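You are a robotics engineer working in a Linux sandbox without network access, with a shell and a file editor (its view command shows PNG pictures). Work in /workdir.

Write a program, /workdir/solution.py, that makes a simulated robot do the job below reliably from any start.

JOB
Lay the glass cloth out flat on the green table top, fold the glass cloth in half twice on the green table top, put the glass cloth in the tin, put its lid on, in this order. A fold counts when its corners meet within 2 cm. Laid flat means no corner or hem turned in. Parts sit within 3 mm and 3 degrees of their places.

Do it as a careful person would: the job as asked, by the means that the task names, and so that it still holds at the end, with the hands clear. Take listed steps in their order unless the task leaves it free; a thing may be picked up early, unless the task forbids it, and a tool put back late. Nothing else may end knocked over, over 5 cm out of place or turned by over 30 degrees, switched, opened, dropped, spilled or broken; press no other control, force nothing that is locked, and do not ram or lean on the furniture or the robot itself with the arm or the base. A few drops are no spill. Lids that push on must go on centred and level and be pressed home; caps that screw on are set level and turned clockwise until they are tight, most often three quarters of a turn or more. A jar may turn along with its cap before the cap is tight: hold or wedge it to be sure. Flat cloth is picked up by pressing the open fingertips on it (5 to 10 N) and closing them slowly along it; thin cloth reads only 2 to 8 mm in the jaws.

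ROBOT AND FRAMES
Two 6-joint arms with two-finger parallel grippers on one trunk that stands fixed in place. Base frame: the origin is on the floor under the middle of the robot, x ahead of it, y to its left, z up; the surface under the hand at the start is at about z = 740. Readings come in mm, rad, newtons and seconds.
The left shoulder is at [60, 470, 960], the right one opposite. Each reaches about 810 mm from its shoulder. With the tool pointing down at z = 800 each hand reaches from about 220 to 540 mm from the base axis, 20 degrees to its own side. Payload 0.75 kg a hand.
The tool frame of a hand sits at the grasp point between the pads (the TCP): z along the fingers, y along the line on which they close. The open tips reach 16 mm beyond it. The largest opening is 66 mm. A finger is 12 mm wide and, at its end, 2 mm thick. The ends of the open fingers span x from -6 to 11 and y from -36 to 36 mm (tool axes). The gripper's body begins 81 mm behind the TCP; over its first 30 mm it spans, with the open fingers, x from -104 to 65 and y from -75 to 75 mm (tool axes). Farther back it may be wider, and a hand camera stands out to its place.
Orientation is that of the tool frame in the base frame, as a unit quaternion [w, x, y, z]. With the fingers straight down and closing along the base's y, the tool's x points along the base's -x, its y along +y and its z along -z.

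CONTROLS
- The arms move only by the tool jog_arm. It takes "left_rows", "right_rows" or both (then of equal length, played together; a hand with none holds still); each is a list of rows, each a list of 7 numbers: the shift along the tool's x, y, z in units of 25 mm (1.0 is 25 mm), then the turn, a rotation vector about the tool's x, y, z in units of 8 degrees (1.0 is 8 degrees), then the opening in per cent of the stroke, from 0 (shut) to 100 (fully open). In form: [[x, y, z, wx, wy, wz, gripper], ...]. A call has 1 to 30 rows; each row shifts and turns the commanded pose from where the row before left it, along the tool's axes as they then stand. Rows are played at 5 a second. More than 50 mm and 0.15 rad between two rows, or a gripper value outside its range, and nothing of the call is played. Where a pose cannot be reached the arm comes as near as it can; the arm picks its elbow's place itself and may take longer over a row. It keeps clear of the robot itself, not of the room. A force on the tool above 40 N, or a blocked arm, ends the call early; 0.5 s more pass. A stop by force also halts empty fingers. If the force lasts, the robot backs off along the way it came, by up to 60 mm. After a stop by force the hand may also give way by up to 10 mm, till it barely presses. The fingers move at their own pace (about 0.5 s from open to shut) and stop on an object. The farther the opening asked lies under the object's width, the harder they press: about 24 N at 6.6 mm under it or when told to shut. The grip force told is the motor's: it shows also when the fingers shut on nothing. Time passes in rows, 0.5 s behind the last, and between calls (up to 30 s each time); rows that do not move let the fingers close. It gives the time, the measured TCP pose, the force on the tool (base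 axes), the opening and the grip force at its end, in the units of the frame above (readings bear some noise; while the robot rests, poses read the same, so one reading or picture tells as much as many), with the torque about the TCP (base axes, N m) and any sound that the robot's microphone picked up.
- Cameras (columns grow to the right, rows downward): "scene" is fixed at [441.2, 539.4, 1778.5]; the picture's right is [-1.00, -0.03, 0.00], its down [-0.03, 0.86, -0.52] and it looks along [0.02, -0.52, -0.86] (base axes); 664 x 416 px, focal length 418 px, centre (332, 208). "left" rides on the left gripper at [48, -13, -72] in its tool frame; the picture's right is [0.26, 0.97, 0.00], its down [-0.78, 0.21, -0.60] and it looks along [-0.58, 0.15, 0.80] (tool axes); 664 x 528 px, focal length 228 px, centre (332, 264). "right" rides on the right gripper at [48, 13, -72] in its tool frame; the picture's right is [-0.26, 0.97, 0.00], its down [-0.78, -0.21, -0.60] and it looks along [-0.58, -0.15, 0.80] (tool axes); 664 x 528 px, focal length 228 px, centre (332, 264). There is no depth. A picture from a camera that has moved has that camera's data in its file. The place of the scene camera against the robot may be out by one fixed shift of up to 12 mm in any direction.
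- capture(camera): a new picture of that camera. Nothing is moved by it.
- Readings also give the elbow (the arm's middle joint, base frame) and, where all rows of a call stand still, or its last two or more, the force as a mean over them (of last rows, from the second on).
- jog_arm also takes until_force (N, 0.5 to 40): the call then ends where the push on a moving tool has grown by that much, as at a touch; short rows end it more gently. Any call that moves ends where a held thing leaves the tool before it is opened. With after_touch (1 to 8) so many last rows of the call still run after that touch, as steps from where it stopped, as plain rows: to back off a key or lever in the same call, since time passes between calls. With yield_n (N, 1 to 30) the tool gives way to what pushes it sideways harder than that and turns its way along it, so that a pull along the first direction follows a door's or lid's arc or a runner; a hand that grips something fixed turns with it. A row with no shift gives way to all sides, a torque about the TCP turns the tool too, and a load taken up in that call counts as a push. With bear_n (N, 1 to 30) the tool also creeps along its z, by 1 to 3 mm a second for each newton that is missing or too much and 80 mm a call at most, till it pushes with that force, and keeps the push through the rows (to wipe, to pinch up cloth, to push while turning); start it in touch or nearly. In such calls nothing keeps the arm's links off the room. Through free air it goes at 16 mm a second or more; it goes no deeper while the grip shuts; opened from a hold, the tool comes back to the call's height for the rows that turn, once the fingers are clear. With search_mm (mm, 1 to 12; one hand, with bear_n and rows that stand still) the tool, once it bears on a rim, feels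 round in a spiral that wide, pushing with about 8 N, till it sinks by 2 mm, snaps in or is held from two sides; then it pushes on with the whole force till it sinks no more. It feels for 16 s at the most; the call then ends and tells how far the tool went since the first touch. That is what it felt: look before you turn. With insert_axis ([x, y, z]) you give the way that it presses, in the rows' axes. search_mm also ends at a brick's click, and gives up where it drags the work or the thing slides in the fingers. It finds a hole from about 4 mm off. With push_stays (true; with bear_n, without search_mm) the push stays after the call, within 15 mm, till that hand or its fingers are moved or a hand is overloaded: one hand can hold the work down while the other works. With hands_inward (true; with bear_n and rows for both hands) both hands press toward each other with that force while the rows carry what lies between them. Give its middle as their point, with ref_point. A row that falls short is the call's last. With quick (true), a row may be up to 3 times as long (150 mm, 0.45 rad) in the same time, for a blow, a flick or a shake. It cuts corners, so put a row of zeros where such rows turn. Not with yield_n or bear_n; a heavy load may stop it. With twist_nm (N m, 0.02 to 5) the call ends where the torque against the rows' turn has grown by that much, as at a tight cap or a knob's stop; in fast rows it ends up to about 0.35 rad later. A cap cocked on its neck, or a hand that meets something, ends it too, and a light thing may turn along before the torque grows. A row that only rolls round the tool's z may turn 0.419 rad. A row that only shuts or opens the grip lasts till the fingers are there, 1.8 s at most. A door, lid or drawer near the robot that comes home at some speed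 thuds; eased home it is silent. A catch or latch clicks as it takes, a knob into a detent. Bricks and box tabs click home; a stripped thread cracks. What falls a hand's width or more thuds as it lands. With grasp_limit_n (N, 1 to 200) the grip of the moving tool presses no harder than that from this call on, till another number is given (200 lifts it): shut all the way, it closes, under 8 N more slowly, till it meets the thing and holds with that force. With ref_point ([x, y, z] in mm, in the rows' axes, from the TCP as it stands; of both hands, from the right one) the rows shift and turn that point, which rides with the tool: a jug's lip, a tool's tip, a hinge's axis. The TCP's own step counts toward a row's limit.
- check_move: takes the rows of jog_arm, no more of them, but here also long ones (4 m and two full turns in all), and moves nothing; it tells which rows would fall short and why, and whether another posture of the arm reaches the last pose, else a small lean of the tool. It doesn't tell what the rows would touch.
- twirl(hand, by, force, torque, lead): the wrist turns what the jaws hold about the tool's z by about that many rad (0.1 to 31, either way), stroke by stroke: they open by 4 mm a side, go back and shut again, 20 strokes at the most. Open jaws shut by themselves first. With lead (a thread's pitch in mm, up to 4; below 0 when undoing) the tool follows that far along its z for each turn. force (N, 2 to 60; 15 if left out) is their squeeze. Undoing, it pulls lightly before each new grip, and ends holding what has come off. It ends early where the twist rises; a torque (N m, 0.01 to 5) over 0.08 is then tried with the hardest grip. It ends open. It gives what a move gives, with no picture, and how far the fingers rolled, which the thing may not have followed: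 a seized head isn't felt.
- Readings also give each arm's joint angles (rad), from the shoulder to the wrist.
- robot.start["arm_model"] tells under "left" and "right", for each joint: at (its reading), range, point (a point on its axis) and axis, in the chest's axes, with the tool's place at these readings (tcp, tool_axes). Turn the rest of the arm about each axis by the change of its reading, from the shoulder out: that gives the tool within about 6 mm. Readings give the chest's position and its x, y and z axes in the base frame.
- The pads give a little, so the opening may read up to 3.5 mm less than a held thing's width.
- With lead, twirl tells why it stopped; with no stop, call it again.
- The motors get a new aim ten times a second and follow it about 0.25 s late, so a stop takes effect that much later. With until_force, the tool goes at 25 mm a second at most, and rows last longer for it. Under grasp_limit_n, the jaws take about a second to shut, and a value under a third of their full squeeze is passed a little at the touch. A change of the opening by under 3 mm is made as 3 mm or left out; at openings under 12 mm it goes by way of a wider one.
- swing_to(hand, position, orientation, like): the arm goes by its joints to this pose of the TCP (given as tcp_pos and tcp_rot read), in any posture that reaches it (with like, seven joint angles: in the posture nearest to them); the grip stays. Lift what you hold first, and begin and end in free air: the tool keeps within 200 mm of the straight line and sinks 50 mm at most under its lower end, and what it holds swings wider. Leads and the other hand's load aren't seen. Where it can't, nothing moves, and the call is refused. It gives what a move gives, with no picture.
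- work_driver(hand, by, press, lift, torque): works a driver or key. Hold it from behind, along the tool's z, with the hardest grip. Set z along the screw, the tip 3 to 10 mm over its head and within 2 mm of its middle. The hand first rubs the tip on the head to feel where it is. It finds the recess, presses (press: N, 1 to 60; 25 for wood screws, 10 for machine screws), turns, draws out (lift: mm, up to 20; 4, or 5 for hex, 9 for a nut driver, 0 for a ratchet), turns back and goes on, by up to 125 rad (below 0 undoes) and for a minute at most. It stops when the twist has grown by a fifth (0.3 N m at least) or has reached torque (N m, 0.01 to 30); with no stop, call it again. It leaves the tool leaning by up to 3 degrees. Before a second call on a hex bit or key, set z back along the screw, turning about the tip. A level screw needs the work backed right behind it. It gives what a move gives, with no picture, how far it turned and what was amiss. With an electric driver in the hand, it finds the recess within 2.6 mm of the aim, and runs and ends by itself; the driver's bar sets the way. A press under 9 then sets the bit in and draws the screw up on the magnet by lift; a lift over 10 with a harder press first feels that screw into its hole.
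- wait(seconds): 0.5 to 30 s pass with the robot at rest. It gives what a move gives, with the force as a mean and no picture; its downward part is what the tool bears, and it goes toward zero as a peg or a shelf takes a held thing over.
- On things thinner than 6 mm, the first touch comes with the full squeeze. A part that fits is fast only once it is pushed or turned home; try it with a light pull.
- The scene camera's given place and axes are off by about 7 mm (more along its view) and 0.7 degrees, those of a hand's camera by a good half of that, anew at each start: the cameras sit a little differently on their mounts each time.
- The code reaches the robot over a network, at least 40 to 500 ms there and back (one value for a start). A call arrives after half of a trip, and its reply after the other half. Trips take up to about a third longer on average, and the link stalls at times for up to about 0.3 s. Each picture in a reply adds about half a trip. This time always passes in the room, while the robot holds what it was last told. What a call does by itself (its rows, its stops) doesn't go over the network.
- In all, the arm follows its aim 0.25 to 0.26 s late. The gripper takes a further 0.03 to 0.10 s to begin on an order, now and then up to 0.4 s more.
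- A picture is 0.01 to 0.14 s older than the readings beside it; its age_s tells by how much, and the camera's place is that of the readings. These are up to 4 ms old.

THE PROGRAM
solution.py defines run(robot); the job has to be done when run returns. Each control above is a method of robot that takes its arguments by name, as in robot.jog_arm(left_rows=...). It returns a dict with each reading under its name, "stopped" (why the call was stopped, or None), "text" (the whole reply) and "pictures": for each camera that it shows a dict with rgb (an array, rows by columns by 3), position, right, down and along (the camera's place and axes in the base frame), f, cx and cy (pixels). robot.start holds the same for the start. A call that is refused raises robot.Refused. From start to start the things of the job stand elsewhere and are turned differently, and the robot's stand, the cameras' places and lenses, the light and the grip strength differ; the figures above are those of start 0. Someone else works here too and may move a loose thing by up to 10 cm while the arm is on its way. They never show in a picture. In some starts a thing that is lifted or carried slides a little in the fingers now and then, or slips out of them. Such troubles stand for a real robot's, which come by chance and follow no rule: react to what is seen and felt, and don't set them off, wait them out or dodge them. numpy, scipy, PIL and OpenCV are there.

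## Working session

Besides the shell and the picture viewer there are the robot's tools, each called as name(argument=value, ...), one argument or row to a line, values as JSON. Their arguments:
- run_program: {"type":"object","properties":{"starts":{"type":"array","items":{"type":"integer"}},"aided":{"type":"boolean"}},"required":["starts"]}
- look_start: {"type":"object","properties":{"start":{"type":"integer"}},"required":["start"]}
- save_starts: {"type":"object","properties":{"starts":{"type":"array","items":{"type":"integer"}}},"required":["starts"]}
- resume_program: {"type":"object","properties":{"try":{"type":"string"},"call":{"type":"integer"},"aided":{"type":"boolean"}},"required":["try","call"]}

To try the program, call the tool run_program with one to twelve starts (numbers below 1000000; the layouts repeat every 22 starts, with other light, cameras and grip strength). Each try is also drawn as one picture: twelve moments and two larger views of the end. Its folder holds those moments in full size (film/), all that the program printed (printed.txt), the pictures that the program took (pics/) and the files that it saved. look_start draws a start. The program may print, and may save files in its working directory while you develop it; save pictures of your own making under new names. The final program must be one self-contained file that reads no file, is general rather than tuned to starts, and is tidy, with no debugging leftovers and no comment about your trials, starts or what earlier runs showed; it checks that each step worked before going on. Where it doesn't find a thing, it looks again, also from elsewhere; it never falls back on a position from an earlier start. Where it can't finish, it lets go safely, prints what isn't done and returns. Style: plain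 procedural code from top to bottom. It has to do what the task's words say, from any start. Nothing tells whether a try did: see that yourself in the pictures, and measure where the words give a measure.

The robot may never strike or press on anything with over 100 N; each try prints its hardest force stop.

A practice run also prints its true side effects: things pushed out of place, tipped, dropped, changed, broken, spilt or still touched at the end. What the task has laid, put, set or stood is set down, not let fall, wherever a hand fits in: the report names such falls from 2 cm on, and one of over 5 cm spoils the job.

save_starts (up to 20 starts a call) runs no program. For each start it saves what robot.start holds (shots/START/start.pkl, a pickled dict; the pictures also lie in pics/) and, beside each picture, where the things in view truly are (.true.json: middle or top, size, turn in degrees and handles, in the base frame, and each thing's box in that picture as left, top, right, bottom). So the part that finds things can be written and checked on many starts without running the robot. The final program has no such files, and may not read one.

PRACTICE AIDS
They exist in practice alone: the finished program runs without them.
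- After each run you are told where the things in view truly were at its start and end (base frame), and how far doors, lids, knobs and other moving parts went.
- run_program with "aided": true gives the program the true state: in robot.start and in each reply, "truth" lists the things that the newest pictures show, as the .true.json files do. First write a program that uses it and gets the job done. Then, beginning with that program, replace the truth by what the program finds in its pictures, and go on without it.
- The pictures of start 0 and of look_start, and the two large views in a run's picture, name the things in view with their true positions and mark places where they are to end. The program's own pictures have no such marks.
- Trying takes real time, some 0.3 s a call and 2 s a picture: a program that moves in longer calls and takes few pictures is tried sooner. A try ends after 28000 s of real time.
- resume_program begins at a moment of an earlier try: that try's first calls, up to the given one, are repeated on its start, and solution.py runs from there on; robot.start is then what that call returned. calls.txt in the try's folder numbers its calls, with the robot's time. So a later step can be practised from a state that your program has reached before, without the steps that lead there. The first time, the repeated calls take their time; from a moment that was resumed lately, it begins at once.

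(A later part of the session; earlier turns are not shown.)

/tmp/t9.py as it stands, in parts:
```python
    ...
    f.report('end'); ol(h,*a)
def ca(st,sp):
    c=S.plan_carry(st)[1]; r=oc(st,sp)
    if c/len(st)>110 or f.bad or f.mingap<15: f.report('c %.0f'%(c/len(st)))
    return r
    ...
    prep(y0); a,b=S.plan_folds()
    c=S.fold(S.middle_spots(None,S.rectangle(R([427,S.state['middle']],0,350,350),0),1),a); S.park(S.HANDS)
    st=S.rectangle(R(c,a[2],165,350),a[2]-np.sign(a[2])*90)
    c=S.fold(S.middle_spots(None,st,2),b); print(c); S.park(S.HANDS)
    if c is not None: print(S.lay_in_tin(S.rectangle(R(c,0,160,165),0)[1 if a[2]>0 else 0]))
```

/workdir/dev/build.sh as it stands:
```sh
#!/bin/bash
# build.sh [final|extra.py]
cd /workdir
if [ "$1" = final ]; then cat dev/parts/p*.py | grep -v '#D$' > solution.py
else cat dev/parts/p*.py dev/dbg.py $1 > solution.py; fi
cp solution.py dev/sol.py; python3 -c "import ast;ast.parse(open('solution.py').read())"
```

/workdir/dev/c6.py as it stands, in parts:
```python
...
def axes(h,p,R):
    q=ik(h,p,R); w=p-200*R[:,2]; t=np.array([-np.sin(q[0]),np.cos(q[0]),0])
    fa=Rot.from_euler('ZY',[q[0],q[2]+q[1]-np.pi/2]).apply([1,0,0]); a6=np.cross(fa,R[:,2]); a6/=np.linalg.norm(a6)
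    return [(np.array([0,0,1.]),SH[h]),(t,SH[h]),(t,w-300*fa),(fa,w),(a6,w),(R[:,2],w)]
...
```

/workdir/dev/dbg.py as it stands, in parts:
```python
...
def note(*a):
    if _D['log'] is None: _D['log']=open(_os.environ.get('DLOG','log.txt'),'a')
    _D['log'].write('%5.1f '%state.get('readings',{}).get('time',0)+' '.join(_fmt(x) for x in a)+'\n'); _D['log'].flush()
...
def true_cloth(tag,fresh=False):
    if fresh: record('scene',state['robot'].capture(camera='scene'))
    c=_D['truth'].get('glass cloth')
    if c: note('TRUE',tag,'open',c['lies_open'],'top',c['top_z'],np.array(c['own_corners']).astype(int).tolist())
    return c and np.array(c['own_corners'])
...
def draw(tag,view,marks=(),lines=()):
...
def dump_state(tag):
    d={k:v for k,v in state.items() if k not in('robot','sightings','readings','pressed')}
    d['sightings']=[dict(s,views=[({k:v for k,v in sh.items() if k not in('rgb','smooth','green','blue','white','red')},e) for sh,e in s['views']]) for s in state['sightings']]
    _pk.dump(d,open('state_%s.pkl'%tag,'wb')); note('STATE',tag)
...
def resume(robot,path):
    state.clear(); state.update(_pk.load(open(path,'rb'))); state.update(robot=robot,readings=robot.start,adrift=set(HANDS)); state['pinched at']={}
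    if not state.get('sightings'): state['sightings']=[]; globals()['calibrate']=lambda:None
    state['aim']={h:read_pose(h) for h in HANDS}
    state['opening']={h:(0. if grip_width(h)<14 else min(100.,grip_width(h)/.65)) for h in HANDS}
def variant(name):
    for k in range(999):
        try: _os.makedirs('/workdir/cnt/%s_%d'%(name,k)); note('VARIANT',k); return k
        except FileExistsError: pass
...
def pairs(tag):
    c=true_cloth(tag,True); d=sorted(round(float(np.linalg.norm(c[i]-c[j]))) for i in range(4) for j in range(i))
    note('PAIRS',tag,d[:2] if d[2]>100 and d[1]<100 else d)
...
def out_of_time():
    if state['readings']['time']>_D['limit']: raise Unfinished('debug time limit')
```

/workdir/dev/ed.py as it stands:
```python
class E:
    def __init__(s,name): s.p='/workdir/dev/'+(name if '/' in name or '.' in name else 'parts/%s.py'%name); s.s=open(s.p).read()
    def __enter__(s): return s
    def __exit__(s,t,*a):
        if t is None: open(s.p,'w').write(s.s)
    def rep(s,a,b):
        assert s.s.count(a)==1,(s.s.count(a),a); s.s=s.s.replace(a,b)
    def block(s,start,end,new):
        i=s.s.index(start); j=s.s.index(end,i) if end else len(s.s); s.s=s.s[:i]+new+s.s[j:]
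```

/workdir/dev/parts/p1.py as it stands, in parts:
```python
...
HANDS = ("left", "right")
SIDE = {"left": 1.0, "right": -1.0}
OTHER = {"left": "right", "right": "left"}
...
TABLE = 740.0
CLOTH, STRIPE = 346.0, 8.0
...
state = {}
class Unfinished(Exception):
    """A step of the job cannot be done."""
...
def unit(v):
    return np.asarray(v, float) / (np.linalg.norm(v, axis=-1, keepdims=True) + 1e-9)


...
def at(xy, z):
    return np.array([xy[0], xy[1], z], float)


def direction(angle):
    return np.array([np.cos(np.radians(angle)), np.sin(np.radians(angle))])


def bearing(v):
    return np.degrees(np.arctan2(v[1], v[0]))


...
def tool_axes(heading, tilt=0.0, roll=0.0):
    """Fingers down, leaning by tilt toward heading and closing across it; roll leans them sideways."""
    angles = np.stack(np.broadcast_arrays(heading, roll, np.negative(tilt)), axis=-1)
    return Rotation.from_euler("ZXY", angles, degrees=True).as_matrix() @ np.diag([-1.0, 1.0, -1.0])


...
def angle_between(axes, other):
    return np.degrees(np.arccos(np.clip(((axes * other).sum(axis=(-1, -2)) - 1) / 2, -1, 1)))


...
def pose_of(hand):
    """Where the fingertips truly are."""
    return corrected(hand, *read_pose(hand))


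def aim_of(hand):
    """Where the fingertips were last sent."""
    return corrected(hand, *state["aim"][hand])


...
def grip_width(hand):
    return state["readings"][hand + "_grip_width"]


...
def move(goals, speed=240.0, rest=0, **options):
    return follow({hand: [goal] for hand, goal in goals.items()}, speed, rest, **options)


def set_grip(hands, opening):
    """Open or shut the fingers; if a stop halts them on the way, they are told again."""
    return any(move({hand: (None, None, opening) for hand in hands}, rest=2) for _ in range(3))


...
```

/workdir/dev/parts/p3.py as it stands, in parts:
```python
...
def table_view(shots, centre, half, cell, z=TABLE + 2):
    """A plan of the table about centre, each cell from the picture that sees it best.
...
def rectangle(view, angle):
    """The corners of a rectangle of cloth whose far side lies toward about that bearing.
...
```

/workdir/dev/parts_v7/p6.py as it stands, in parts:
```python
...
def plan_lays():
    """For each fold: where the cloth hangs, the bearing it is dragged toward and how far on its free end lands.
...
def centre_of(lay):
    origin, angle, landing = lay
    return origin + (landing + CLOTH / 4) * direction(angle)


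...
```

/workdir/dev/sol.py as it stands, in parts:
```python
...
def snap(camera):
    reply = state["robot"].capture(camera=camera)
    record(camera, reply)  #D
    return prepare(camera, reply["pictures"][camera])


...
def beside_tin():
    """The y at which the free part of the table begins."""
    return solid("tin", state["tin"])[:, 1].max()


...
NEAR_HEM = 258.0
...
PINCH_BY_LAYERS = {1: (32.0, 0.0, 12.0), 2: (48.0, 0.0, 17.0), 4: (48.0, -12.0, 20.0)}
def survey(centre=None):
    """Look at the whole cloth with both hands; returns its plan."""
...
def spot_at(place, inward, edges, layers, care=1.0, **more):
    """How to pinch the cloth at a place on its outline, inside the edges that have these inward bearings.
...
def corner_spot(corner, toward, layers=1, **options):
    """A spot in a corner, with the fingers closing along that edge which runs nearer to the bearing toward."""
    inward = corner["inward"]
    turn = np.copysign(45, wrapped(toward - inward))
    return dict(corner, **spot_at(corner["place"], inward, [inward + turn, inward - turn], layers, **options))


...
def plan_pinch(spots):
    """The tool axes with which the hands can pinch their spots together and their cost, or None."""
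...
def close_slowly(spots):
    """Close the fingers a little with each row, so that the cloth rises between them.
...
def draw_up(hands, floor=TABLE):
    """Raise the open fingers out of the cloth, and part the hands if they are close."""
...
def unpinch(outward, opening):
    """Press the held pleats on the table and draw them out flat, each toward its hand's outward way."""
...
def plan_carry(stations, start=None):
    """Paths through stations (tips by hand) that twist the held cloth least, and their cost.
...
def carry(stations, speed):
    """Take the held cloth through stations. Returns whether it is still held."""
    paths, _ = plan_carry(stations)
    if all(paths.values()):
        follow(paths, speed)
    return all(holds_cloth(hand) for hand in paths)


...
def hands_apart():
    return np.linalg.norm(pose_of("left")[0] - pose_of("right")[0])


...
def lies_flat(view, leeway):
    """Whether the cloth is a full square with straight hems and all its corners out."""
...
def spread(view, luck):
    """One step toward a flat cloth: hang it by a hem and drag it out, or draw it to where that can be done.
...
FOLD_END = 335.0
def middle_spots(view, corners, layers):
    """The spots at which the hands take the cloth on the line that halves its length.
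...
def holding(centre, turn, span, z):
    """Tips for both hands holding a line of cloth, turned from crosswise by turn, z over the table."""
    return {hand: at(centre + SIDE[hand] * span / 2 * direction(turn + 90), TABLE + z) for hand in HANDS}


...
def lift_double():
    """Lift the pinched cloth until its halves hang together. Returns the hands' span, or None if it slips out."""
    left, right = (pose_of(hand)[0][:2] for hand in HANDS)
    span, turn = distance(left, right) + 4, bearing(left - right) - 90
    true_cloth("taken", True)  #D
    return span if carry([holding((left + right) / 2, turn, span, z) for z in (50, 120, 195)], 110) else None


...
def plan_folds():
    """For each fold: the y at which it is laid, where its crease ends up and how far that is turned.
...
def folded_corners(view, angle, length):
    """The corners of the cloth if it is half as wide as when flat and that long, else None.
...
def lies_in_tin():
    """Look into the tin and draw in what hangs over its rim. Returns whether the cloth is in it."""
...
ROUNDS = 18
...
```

```bash
cd /workdir; cat > /tmp/e2.py <<'E'
from ed import E
with E('p5') as e:
    e.rep("PINCH_BY_LAYERS = {1: (32.0, 0.0, 12.0), 2: (48.0, 0.0, 17.0), 4: (48.0, -12.0, 20.0)}",
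'''# By what is pinched: its layers, the opening, the outer fingertip's inset and the least inset of the fingers' middle.
PINCHES = {"corner": (1, 32.0, -3.0, 9.0), "sheet": (1, 43.0, 0.0, 12.0),
           "strip": (2, 44.0, 0.0, 17.0), "pad": (4, 48.0, -12.0, 20.0)}''')
    e.rep("def spot_at(place, inward, edges, layers, care=1.0, **more):","def spot_at(place, inward, edges, kind, care=1.0, **more):")
    e.rep("    opening, margin, inset = PINCH_BY_LAYERS[layers]\n","    layers, opening, margin, inset = PINCHES[kind]\n")
    e.rep("def corner_spot(corner, toward, layers=1, **options):",'def corner_spot(corner, toward, kind="corner", **options):')
    e.rep("[inward + turn, inward - turn], layers, **options)","[inward + turn, inward - turn], kind, **options)")
    e.rep("np.linalg.norm(miss) < 1.8","np.linalg.norm(miss) < 2.6")
    e.rep('''    move({hand: (at(pose_of(hand)[0], TABLE + 14), None, None) for hand in places}, speed=60)
''','''    move({hand: (at(place, TABLE + 12), None, None) for hand, place in places.items()}, speed=60)
''')
    e.rep('''            astray[hand] = astray[hand] + 0.8 * miss
            if np.linalg.norm(miss) < 2.6:
                del astray[hand]
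''','''            if np.linalg.norm(miss) < 2.6:
                del astray[hand]
            else:
                astray[hand] = places[hand] = places[hand] + 0.8 * miss
''')
    e.rep('''    move({hand: (at(place, TABLE + 12), None, None) for hand, place in places.items()}, speed=60)


def take''','''    move({hand: (at(place + drift[hand][:2], TABLE + 12), None, None) for hand, place in places.items()}, speed=60)


def take''')
    e.rep("    close_slowly(spots)\n","    drift = close_slowly(spots)\n")
    e.rep('''    set_grip(spots, 0)


def pinch(''','''    set_grip(spots, 0)
    return drift


def pinch(''')
    e.rep("lest their inner fingers tug at the cloth between them.\n","lest their inner fingers tug at the cloth between them.\n    Returns by how much.\n")
    e.rep('''def slide(start''','''def sweep_out():
    """Let go of a hem and brush its corners outward."""
    tips = {hand: aim_of(hand)[0][:2] for hand in HANDS}
    move({hand: (at(tips[hand], TABLE + 3), None, None) for hand in HANDS}, speed=100)
    set_grip(HANDS, 24)
    move({hand: (at(tips[hand] + 38 * unit(tips[hand] - tips[OTHER[hand]]), TABLE + 8), None, None)
          for hand in HANDS}, speed=70)
    draw_up(HANDS)


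def slide(start''')
    e.rep('''        unpinch({hand: direction(SIDE[hand] * 90) for hand in HANDS}, PINCH_BY_LAYERS[1][0])
''','''        if PINCHES["corner"][2] < 0:
            sweep_out()
        else:
            unpinch({hand: direction(SIDE[hand] * 90) for hand in HANDS}, PINCHES["corner"][1])
''')
    e.rep('''    true_cloth("pressed", True); [snap(hand) for hand in HANDS]  #D
''','')
    e.rep('''    true_cloth("swept", True); [snap(hand) for hand in HANDS]  #D
''','')
    e.rep("near = NEAR_HEM + 16","near = NEAR_HEM + 10")
with E('p6') as e:
    e.rep("FOLD_END = 335.0","FOLD_END = 320.0\nTRAIL = [0.0]")
    e.rep("def middle_spots(view, corners, layers):","def middle_spots(view, corners, kind):")
    e.s=e.s.replace("layers, care=5.0","kind, care=5.0")
    e.block("PROFILE = ","def plan_folds",'''def lift_double():
    """Lift the pinched cloth until its halves hang together. Returns the hands' span, or None if it slips out."""
    left, right = (aim_of(hand)[0][:2] for hand in HANDS)
    span, turn = hands_apart(), bearing(left - right) - 90
    true_cloth("taken", True); note("grips", [grip_width(hand) for hand in HANDS], span); [snap(hand) for hand in HANDS]  #D
    return span if carry([holding((left + right) / 2, turn, span, z) for z in (40, 120, 205)], 120) else None


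def lay_double(span, end, turn):
    """Drag the hanging cloth out toward the robot, on a curve that ends with its crease turned by turn."""
    trail = TRAIL[0]
    steps = np.array([(195 + trail, 205), (190 + trail, 185), (160 + trail, 150), (150, 140), (105, 100), (53, 50), (21, 19), (6, 9), (0, 7)])
    shares = steps[:, 0] / steps[0, 0]
    length = steps[0, 0] + span / 2 * np.radians(abs(turn))
    stations = [holding(end + share * length * direction(turn * (1 - share / 2)), turn * (1 - share), span, z)
                for share, z in zip(shares, steps[:, 1])]
    note("lay double", stations[0], end, turn, span, trail)  #D
    held = carry(stations[:1], 140)
    pairs("HANG"); note("grips", [grip_width(hand) for hand in HANDS]); [snap(hand) for hand in HANDS]  #D
    held = held and carry(stations[1:], 140)
    pairs("LAID")  #D
    return held


''')
    e.block("def plan_folds","def fold(",'''def plan_folds():
    """For each fold: where its crease ends up and how far that is turned from crosswise.

    The strip lies askew, so that both hands get at its middle; the pad lies where the right hand gets at it.
    """
    edge = beside_tin()
    turn = 22.0 if state["middle"] > -20 else -22.0
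    strip = max(edge + 175, 40.0) if turn > 0 else -40.0
    return (np.array([FOLD_END, strip]), turn), (np.array([FOLD_END, max(edge + 130, -50.0)]), 0.0)


''')
    e.rep("    return lay[1] + CLOTH / 4 * direction(lay[2])","    return centre_of(lay)")
    e.rep("def fold(spots",'''def centre_of(lay):
    return lay[0] + (CLOTH / 4 - 5) * direction(lay[1])


def fold(spots''')
with E('p7') as e:
    e.rep("def lay_in_tin(corner):",'''def pad_spot(corner):
    return corner_spot(corner, 0.0, "pad", care=3.0)


def lay_in_tin(corner):''')
    e.rep("spot = corner_spot(corner, 0.0, 4, care=3.0)","spot = pad_spot(corner)")
with E('p9') as e:
    e.block("    first, second = plan_lays()","    raise Unfinished(\"the cloth does not come",'''    first, second = plan_folds()
    for _ in range(ROUNDS):
        view = survey(centre)
        note("ROUND", folds, spreads, "area", view["area"] / CLOTH ** 2); draw("round", view); pairs("NOW"); dump_state("r%d" % _); out_of_time()  #D
        pad = folds == 2 and folded_corners(view, 0, CLOTH / 2)
        strip = folds > 0 and folded_corners(view, first[1] - np.sign(first[1]) * 90, CLOTH)
        flat = lies_flat(view, max(spreads - 3, 0)) and rectangle(view, 0)
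        spots = (strip or flat) and middle_spots(view, strip or flat, "strip" if strip else "sheet")
        centre = None
        if pad:
            state["done"], closed = 2, pad[1 if first[1] > 0 else 0]
            if not plan_pinch({"right": pad_spot(closed)}):
                slide(view["centre"], centre_of(second) - view["centre"])
            elif lay_in_tin(closed) and lies_in_tin():
                return
        elif spots and plan_pinch(spots):
            centre, folds, state["done"] = fold(spots, second if strip else first), 2 if strip else 1, 1
        elif strip:
            note("SLIDE", view["centre"], centre_of(first))  #D
            slide(view["centre"], centre_of(first) - view["centre"])
        else:
            centre = spread(view, lambda: generator.normal(0, 0.7 * spreads))
            folds, spreads, state["done"] = 0, spreads + 1, 0
''')
E
PYTHONPATH=dev python3 /tmp/e2.py; cat > dev/x15.py <<'E'
def run(robot):
    resume(robot,'/workdir/runs/013_start9/state_flat.pkl'); state.update(failed=[],hung=0,pulls=0,done=0)
    v=variant('x15'); note('WALL',_tm.strftime('%H:%M:%S'))
    view=table_view([snap(c) for c in HANDS+('scene',)],np.array([425.,-80]),330,1.5)
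    first,second=plan_folds()
    c=fold(middle_spots(view,rectangle(view,0),'sheet'),first)
    view=survey(c); draw('round',view); pairs('FOLD1'); dump_state('strip')
    a=first[1]-np.sign(first[1])*90; folded_corners(view,a,CLOTH)
    c=fold(middle_spots(view,rectangle(view,a),'strip'),second)
    view=survey(c); draw('round',view); pairs('FOLD2'); dump_state('pad'); note('WALL',_tm.strftime('%H:%M:%S'))
    pad=folded_corners(view,0,CLOTH/2)
    if pad:
        lay_in_tin(pad[1 if first[1]>0 else 0]); lies_in_tin(); dump_state('tin'); note('WALL',_tm.strftime('%H:%M:%S'))
E
dev/build.sh dev/x15.py; sed -i 's/,0),1),a)/,0),"sheet"),a)/; s/None,st,2)/None,st,"strip")/; s/a\[2\]/a[1]/g' /tmp/t9.py; python3 /tmp/t9.py | cut -c1-170
```

```text
== -135
pinch    t 13 gap 47 bad 0  (427 75 752) hd -90 tl -0 ro 0 | (427 -251 752) hd 90 tl -0 ro 0
lay double {'left': array([572.9,  73.8, 945. ]), 'right': array([ 572.9, -252.2,  945. ])} [320. -40.] -22.0 326.0000066217274 0.0
end      t 22 gap 48 bad 0  (381 111 747) hd -112 tl 5 ro -0 | (259 -191 747) hd 68 tl -5 ro -0
pinch    t 43 gap 31 bad 0  (334 -47 752) hd -22 tl 36 ro 0 | (457 -94 752) hd -22 tl -4 ro -0
lay double {'left': array([515. ,  15.5, 945. ]), 'right': array([ 515. , -115.5,  945. ])} [320. -50.] 0.0 131.0269367375614 0.0
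end      t 51 gap 27 bad 0  (320 16 747) hd -81 tl 35 ro 0 | (320 -116 747) hd -91 tl -10 ro 0
[401.5 -50. ]
pinch    t 75 gap 43 bad 0  (150 200 930) hd -70 tl -0 ro 0 | (341 12 752) hd 90 tl -0 ro 0
end      t 89 gap 111 bad 0  (150 200 930) hd -70 tl -0 ro 0 | (481 -409 754) hd -0 tl -0 ro 0
True
== -85
pinch    t 13 gap 48 bad 0  (427 121 752) hd -90 tl -0 ro 0 | (427 -205 752) hd 90 tl -0 ro 0
lay double {'left': array([572.9,  73.8, 945. ]), 'right': array([ 572.9, -252.2,  945. ])} [320. -40.] -22.0 326.0000015302301 0.0
end      t 22 gap 48 bad 0  (381 111 747) hd -112 tl 5 ro 0 | (259 -191 747) hd 68 tl -5 ro 0
pinch    t 42 gap 31 bad 0  (334 -47 752) hd -22 tl 36 ro 0 | (457 -94 752) hd -22 tl -4 ro -0
lay double {'left': array([515. ,  15.5, 945. ]), 'right': array([ 515. , -115.5,  945. ])} [320. -50.] 0.0 131.02693673756133 0.0
end      t 51 gap 27 bad 0  (320 16 747) hd -81 tl 35 ro 0 | (320 -116 747) hd -91 tl -10 ro 0
[401.5 -50. ]
pinch    t 75 gap 43 bad 0  (150 200 930) hd -70 tl -0 ro 0 | (341 12 752) hd 90 tl -0 ro 0
end      t 88 gap 111 bad 0  (150 200 930) hd -70 tl -0 ro 0 | (481 -359 754) hd -0 tl -0 ro 0
True
== -35
pinch    t 13 gap 48 bad 0  (427 163 752) hd -90 tl -0 ro 0 | (427 -163 752) hd 90 tl -0 ro 0
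lay double {'left': array([572.9, 252.2, 945. ]), 'right': array([572.9, -73.8, 945. ])} [320.  40.] 22.0 326.0 0.0
end      t 22 gap 48 bad 0  (259 191 747) hd -68 tl -5 ro 0 | (381 -111 747) hd 112 tl 5 ro 0
pinch    t 42 gap 40 bad 0  (457 94 752) hd 22 tl -4 ro 0 | (334 47 752) hd 22 tl 36 ro 0
lay double {'left': array([515. ,  15.5, 945. ]), 'right': array([ 515. , -115.5,  945. ])} [320. -50.] 0.0 131.0269367375614 0.0
end      t 51 gap 22 bad 0  (320 16 747) hd 91 tl -30 ro 0 | (320 -116 747) hd 91 tl 25 ro 0
[401.5 -50. ]
pinch    t 74 gap 42 bad 0  (150 200 930) hd -70 tl -0 ro 0 | (341 -112 752) hd 90 tl -0 ro 0
end      t 88 gap 146 bad 0  (150 200 930) hd -70 tl -0 ro 0 | (339 -309 754) hd 0 tl -0 ro 0
True
== 65
pinch    t 13 gap 48 bad 0  (427 196 752) hd -90 tl -0 ro 0 | (427 -130 752) hd 90 tl -0 ro 0
lay double {'left': array([572.9, 252.2, 945. ]), 'right': array([572.9, -73.8, 945. ])} [320.  40.] 22.0 326.0000009462283 0.0
end      t 22 gap 48 bad 0  (259 191 747) hd -68 tl -5 ro 0 | (381 -111 747) hd 112 tl 5 ro -0
pinch    t 42 gap 40 bad 0  (457 94 752) hd 22 tl -4 ro 0 | (334 47 752) hd 22 tl 36 ro 0
lay double {'left': array([515. ,  28.2, 945. ]), 'right': array([ 515. , -102.8,  945. ])} [320.  -37.3] 0.0 131.02693673756133 0.0
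c 60     t 48 gap 23 bad 4 ('left', array([494.1,  49.2, 944.7]), np.False_) (515 28 945) hd 91 tl -30 ro 0 | (515 -103 945) hd 81 tl 25 ro 0
end      t 51 gap 37 bad 0  (320 28 747) hd 91 tl -35 ro 0 | (320 -103 747) hd 81 tl 20 ro 0
[401.5 -37.3]
pinch    t 74 gap 37 bad 0  (150 200 930) hd -70 tl -0 ro 0 | (341 -100 752) hd 90 tl -0 ro 0
end      t 87 gap 142 bad 0  (150 200 930) hd -70 tl -0 ro 0 | (339 -209 754) hd 0 tl -0 ro 0
True
== 165
pinch    t 13 gap 58 bad 0  (427 301 752) hd -90 tl -0 ro 0 | (427 -25 752) hd 90 tl 4 ro 0
lay double {'left': array([572.9, 319.9, 945. ]), 'right': array([572.9,  -6.1, 945. ])} [320.  107.7] 22.0 326.0000158536678 0.0
end      t 22 gap 48 bad 0  (259 259 747) hd -68 tl -5 ro 0 | (381 -43 747) hd 112 tl 5 ro 0
pinch    t 42 gap 40 bad 0  (457 162 752) hd 22 tl -4 ro 0 | (334 115 752) hd 22 tl 36 ro 0
lay double {'left': array([515. , 128.2, 945. ]), 'right': array([515. ,  -2.8, 945. ])} [320.   62.7] 0.0 131.02761001161008 0.0
end      t 52 gap 27 bad 0  (320 128 747) hd 81 tl -35 ro 0 | (320 -3 747) hd 81 tl 20 ro 0
[401.5  62.7]
pinch    t 74 gap 36 bad 0  (150 200 930) hd -70 tl -0 ro 0 | (341 0 752) hd 90 tl -0 ro 0
c 2      t 86 gap 114 bad 12 ('right', array([ 485.2, -104.8, 1013.1]), np.False_) (150 200 930) hd -70 tl -0 ro 0 | (339 -251 754) hd 90 tl -0 ro 0
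end      t 86 gap 999 bad 0  (150 200 930) hd -70 tl -0 ro 0 | (339 -251 754) hd 90 tl -0 ro 0
True
```

```bash
cd /workdir; cat > /tmp/e3.py <<'E'
from ed import E
with E('p5') as e:
    e.rep("def plan_carry(stations, start=None):","def plan_carry(stations, start=None, upright=True):")
    e.rep("    Stations out of reach are left out; the cost is then endless.\n","    The hands stand upright if they can, or else keep their tilt. Stations out of reach\n    are left out; the cost is then endless.\n")
    e.rep('''    for tips in stations:
        ways = {}
''','''    tilts = {hand: 0.0 if upright else np.degrees(np.arcsin(axes[2, 0])) for hand, (_, axes) in poses.items()}
    for tips in stations:
        ways = {}
''')
    e.rep("angle_between(candidates, tool_axes(wanted))","angle_between(candidates, tool_axes(wanted, tilts[hand]))")
    e.rep("def carry(stations, speed):","def carry(stations, speed, **options):")
    e.rep("paths, _ = plan_carry(stations)","paths, _ = plan_carry(stations, **options)")
with E('p6') as e:
    e.block("def lift_double","def plan_folds",'''def lay_double(end, turn):
    """Lift the pinched cloth until its halves hang together and drag it out toward the robot.

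    It goes on a curve that ends with the crease at end, turned by turn. Returns whether it is still held.
    """
    left, right = (aim_of(hand)[0][:2] for hand in HANDS)
    middle, lie, span = (left + right) / 2, bearing(left - right) - 90, hands_apart()
    true_cloth("taken", True); note("grips", [grip_width(hand) for hand in HANDS], span); [snap(hand) for hand in HANDS]  #D
    trail = TRAIL[0]
    to_go, heights = np.array([(195 + trail, 205), (190 + trail, 185), (160 + trail, 150), (150, 140),
                               (105, 100), (53, 50), (21, 19), (6, 9), (0, 7)]).T
    length = to_go[0] + span / 2 * np.radians(abs(turn))
    start = end + length * direction(turn / 2)
    lifting = [holding(middle, lie, span, z) for z in (40, 120, 205)]
    lifting += [holding(middle + share * (start - middle), (1 - share) * lie, span, 205) for share in (0.33, 0.67, 1)]
    laying = [holding(end + share * length * direction(turn * (1 - share / 2)), turn * (1 - share), span, z)
              for share, z in zip(to_go / to_go[0], heights)]
    note("lay double", laying[0], end, turn, span, trail)  #D
    held = carry(lifting, 120, upright=False)
    pairs("HANG"); note("grips", [grip_width(hand) for hand in HANDS]); [snap(hand) for hand in HANDS]  #D
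    held = held and carry(laying[1:], 140, upright=False)
    pairs("LAID")  #D
    return held


''')
    e.rep('''    span = lift_double()
    if not span or not lay_double(span, *lay):
''','''    if not lay_double(*lay):
''')
E
PYTHONPATH=dev python3 /tmp/e3.py; dev/build.sh dev/x15.py; sed -i 's/def ca(st,sp):/def ca(st,sp,**k):/; s/S.plan_carry(st)\[1\]; r=oc(st,sp)/S.plan_carry(st,**k)[1]; r=oc(st,sp,**k)/' /tmp/t9.py; python3 /tmp/t9.py | grep -v "lay double" | cut -c1-170
```

```text
== -135
pinch    t 13 gap 47 bad 0  (427 75 752) hd -90 tl -0 ro 0 | (427 -251 752) hd 90 tl -0 ro 0
end      t 22 gap 42 bad 0  (381 111 747) hd -112 tl 5 ro -0 | (259 -191 747) hd 68 tl -10 ro 0
pinch    t 42 gap 31 bad 0  (334 -47 752) hd -22 tl 36 ro 0 | (457 -94 752) hd -22 tl -4 ro -0
end      t 50 gap 39 bad 0  (320 16 747) hd -81 tl 35 ro 0 | (320 -116 747) hd -91 tl -10 ro 0
[401.5 -50. ]
pinch    t 74 gap 43 bad 0  (150 200 930) hd -70 tl -0 ro 0 | (341 12 752) hd 90 tl -0 ro 0
end      t 88 gap 111 bad 0  (150 200 930) hd -70 tl -0 ro 0 | (481 -409 754) hd -0 tl -0 ro 0
True
== -85
pinch    t 13 gap 48 bad 0  (427 121 752) hd -90 tl -0 ro 0 | (427 -205 752) hd 90 tl -0 ro 0
end      t 22 gap 42 bad 0  (381 111 747) hd -112 tl 5 ro 0 | (259 -191 747) hd 68 tl -10 ro 0
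pinch    t 42 gap 31 bad 0  (334 -47 752) hd -22 tl 36 ro 0 | (457 -94 752) hd -22 tl -4 ro -0
end      t 50 gap 39 bad 0  (320 16 747) hd -81 tl 35 ro 0 | (320 -116 747) hd -91 tl -10 ro 0
[401.5 -50. ]
pinch    t 74 gap 43 bad 0  (150 200 930) hd -70 tl -0 ro 0 | (341 12 752) hd 90 tl -0 ro 0
end      t 87 gap 111 bad 0  (150 200 930) hd -70 tl -0 ro 0 | (481 -359 754) hd -0 tl -0 ro 0
True
== -35
pinch    t 13 gap 48 bad 0  (427 163 752) hd -90 tl -0 ro 0 | (427 -163 752) hd 90 tl -0 ro 0
end      t 22 gap 42 bad 0  (259 191 747) hd -68 tl -10 ro 0 | (381 -111 747) hd 112 tl 5 ro 0
pinch    t 42 gap 40 bad 0  (457 94 752) hd 22 tl -4 ro 0 | (334 47 752) hd 22 tl 36 ro 0
end      t 50 gap 39 bad 0  (320 16 747) hd 91 tl -20 ro 0 | (320 -116 747) hd 91 tl 30 ro 0
[401.5 -50. ]
pinch    t 73 gap 41 bad 0  (150 200 930) hd -70 tl -0 ro 0 | (341 -112 752) hd 90 tl -0 ro 0
end      t 87 gap 146 bad 0  (150 200 930) hd -70 tl -0 ro 0 | (339 -309 754) hd 0 tl -0 ro 0
True
== 65
pinch    t 13 gap 48 bad 0  (427 196 752) hd -90 tl -0 ro 0 | (427 -130 752) hd 90 tl -0 ro 0
end      t 22 gap 42 bad 0  (259 191 747) hd -68 tl -10 ro 0 | (381 -111 747) hd 112 tl 5 ro -0
pinch    t 42 gap 40 bad 0  (457 94 752) hd 22 tl -4 ro 0 | (334 47 752) hd 22 tl 36 ro 0
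end      t 51 gap 36 bad 0  (320 28 747) hd 91 tl -35 ro 0 | (320 -103 747) hd 91 tl 20 ro 0
[401.5 -37.3]
pinch    t 74 gap 36 bad 0  (150 200 930) hd -70 tl -0 ro 0 | (341 -100 752) hd 90 tl -0 ro 0
end      t 87 gap 142 bad 0  (150 200 930) hd -70 tl -0 ro 0 | (339 -209 754) hd 0 tl -0 ro 0
True
== 165
pinch    t 13 gap 58 bad 0  (427 301 752) hd -90 tl -0 ro 0 | (427 -25 752) hd 90 tl 4 ro 0
end      t 22 gap 48 bad 0  (259 259 747) hd -68 tl -5 ro 0 | (381 -43 747) hd 112 tl 5 ro 0
pinch    t 42 gap 40 bad 0  (457 162 752) hd 22 tl -4 ro 0 | (334 115 752) hd 22 tl 36 ro 0
end      t 51 gap 36 bad 0  (320 128 747) hd 81 tl -35 ro 0 | (320 -3 747) hd 81 tl 20 ro 0
[401.5  62.7]
pinch    t 74 gap 36 bad 0  (150 200 930) hd -70 tl -0 ro 0 | (341 0 752) hd 90 tl -0 ro 0
c 2      t 86 gap 114 bad 12 ('right', array([ 485.2, -104.8, 1013.1]), np.False_) (150 200 930) hd -70 tl -0 ro 0 | (339 -251 754) hd 90 tl -0 ro 0
end      t 86 gap 999 bad 0  (150 200 930) hd -70 tl -0 ro 0 | (339 -251 754) hd 90 tl -0 ro 0
True
```

```bash
cd /workdir; ls dev dev/parts runs | head -120; wc -l dev/parts/* solution.py; cat dev/x15.py
```

```text
dev:
build.sh
c1.py
c2.py
c3.py
c4.py
c5.py
c6.py
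cp.py
dbg.py
dl.py
e1.py
e2.py
e3.py
e4.py
ed.py
fake.py
lg.sh
lib0.py
m.py
mv.py
off.py
parts
parts_v1
parts_v2
parts_v3
parts_v4
parts_v5
parts_v6
parts_v7
pin.py
pp.py
rel.py
rounds.py
sol.py
summ.py
sv.py
t1.py
t2.py
t3.py
t4.py
tc.py
v1.py
x1.py
x10.py
x11.py
x12.py
x13.py
x14.py
x15.py
x2.py
x3.py
x4.py
x5.py
x6.py
x7.py
x8.py
x9.py

dev/parts:
p1.py
p2.py
p3.py
p4.py
p5.py
p6.py
p7.py
p9.py

runs:
003_start1
004_start1
004_start10
004_start3
004_start4
005_start0
005_start1
005_start10
005_start2
005_start3
005_start4
005_start5
005_start6
005_start7
005_start8
005_start9
006_start11
006_start12
006_start13
006_start14
006_start15
006_start16
006_start17
006_start18
006_start19
006_start20
006_start21
007_start1
007_start6
007_start8
008_start0
008_start1
008_start13
008_start16
008_start18
008_start2
008_start20
008_start3
008_start4
008_start5
008_start7
008_start9
009_start3
010_start3
011_start3
012_start0
012_start1
012_start13
012_start16
   401 dev/parts/p1.py
   243 dev/parts/p2.py
   113 dev/parts/p3.py
   147 dev/parts/p4.py
   521 dev/parts/p5.py
    91 dev/parts/p6.py
   178 dev/parts/p7.py
    77 dev/parts/p9.py
  1858 solution.py
  3629 total
def run(robot):
    resume(robot,'/workdir/runs/013_start9/state_flat.pkl'); state.update(failed=[],hung=0,pulls=0,done=0)
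    v=variant('x15'); note('WALL',_tm.strftime('%H:%M:%S'))
    view=table_view([snap(c) for c in HANDS+('scene',)],np.array([425.,-80]),330,1.5)
    first,second=plan_folds()
    c=fold(middle_spots(view,rectangle(view,0),'sheet'),first)
    view=survey(c); draw('round',view); pairs('FOLD1'); dump_state('strip')
    a=first[1]-np.sign(first[1])*90; folded_corners(view,a,CLOTH)
    c=fold(middle_spots(view,rectangle(view,a),'strip'),second)
    view=survey(c); draw('round',view); pairs('FOLD2'); dump_state('pad'); note('WALL',_tm.strftime('%H:%M:%S'))
    pad=folded_corners(view,0,CLOTH/2)
    if pad:
        lay_in_tin(pad[1 if first[1]>0 else 0]); lies_in_tin(); dump_state('tin'); note('WALL',_tm.strftime('%H:%M:%S'))
```

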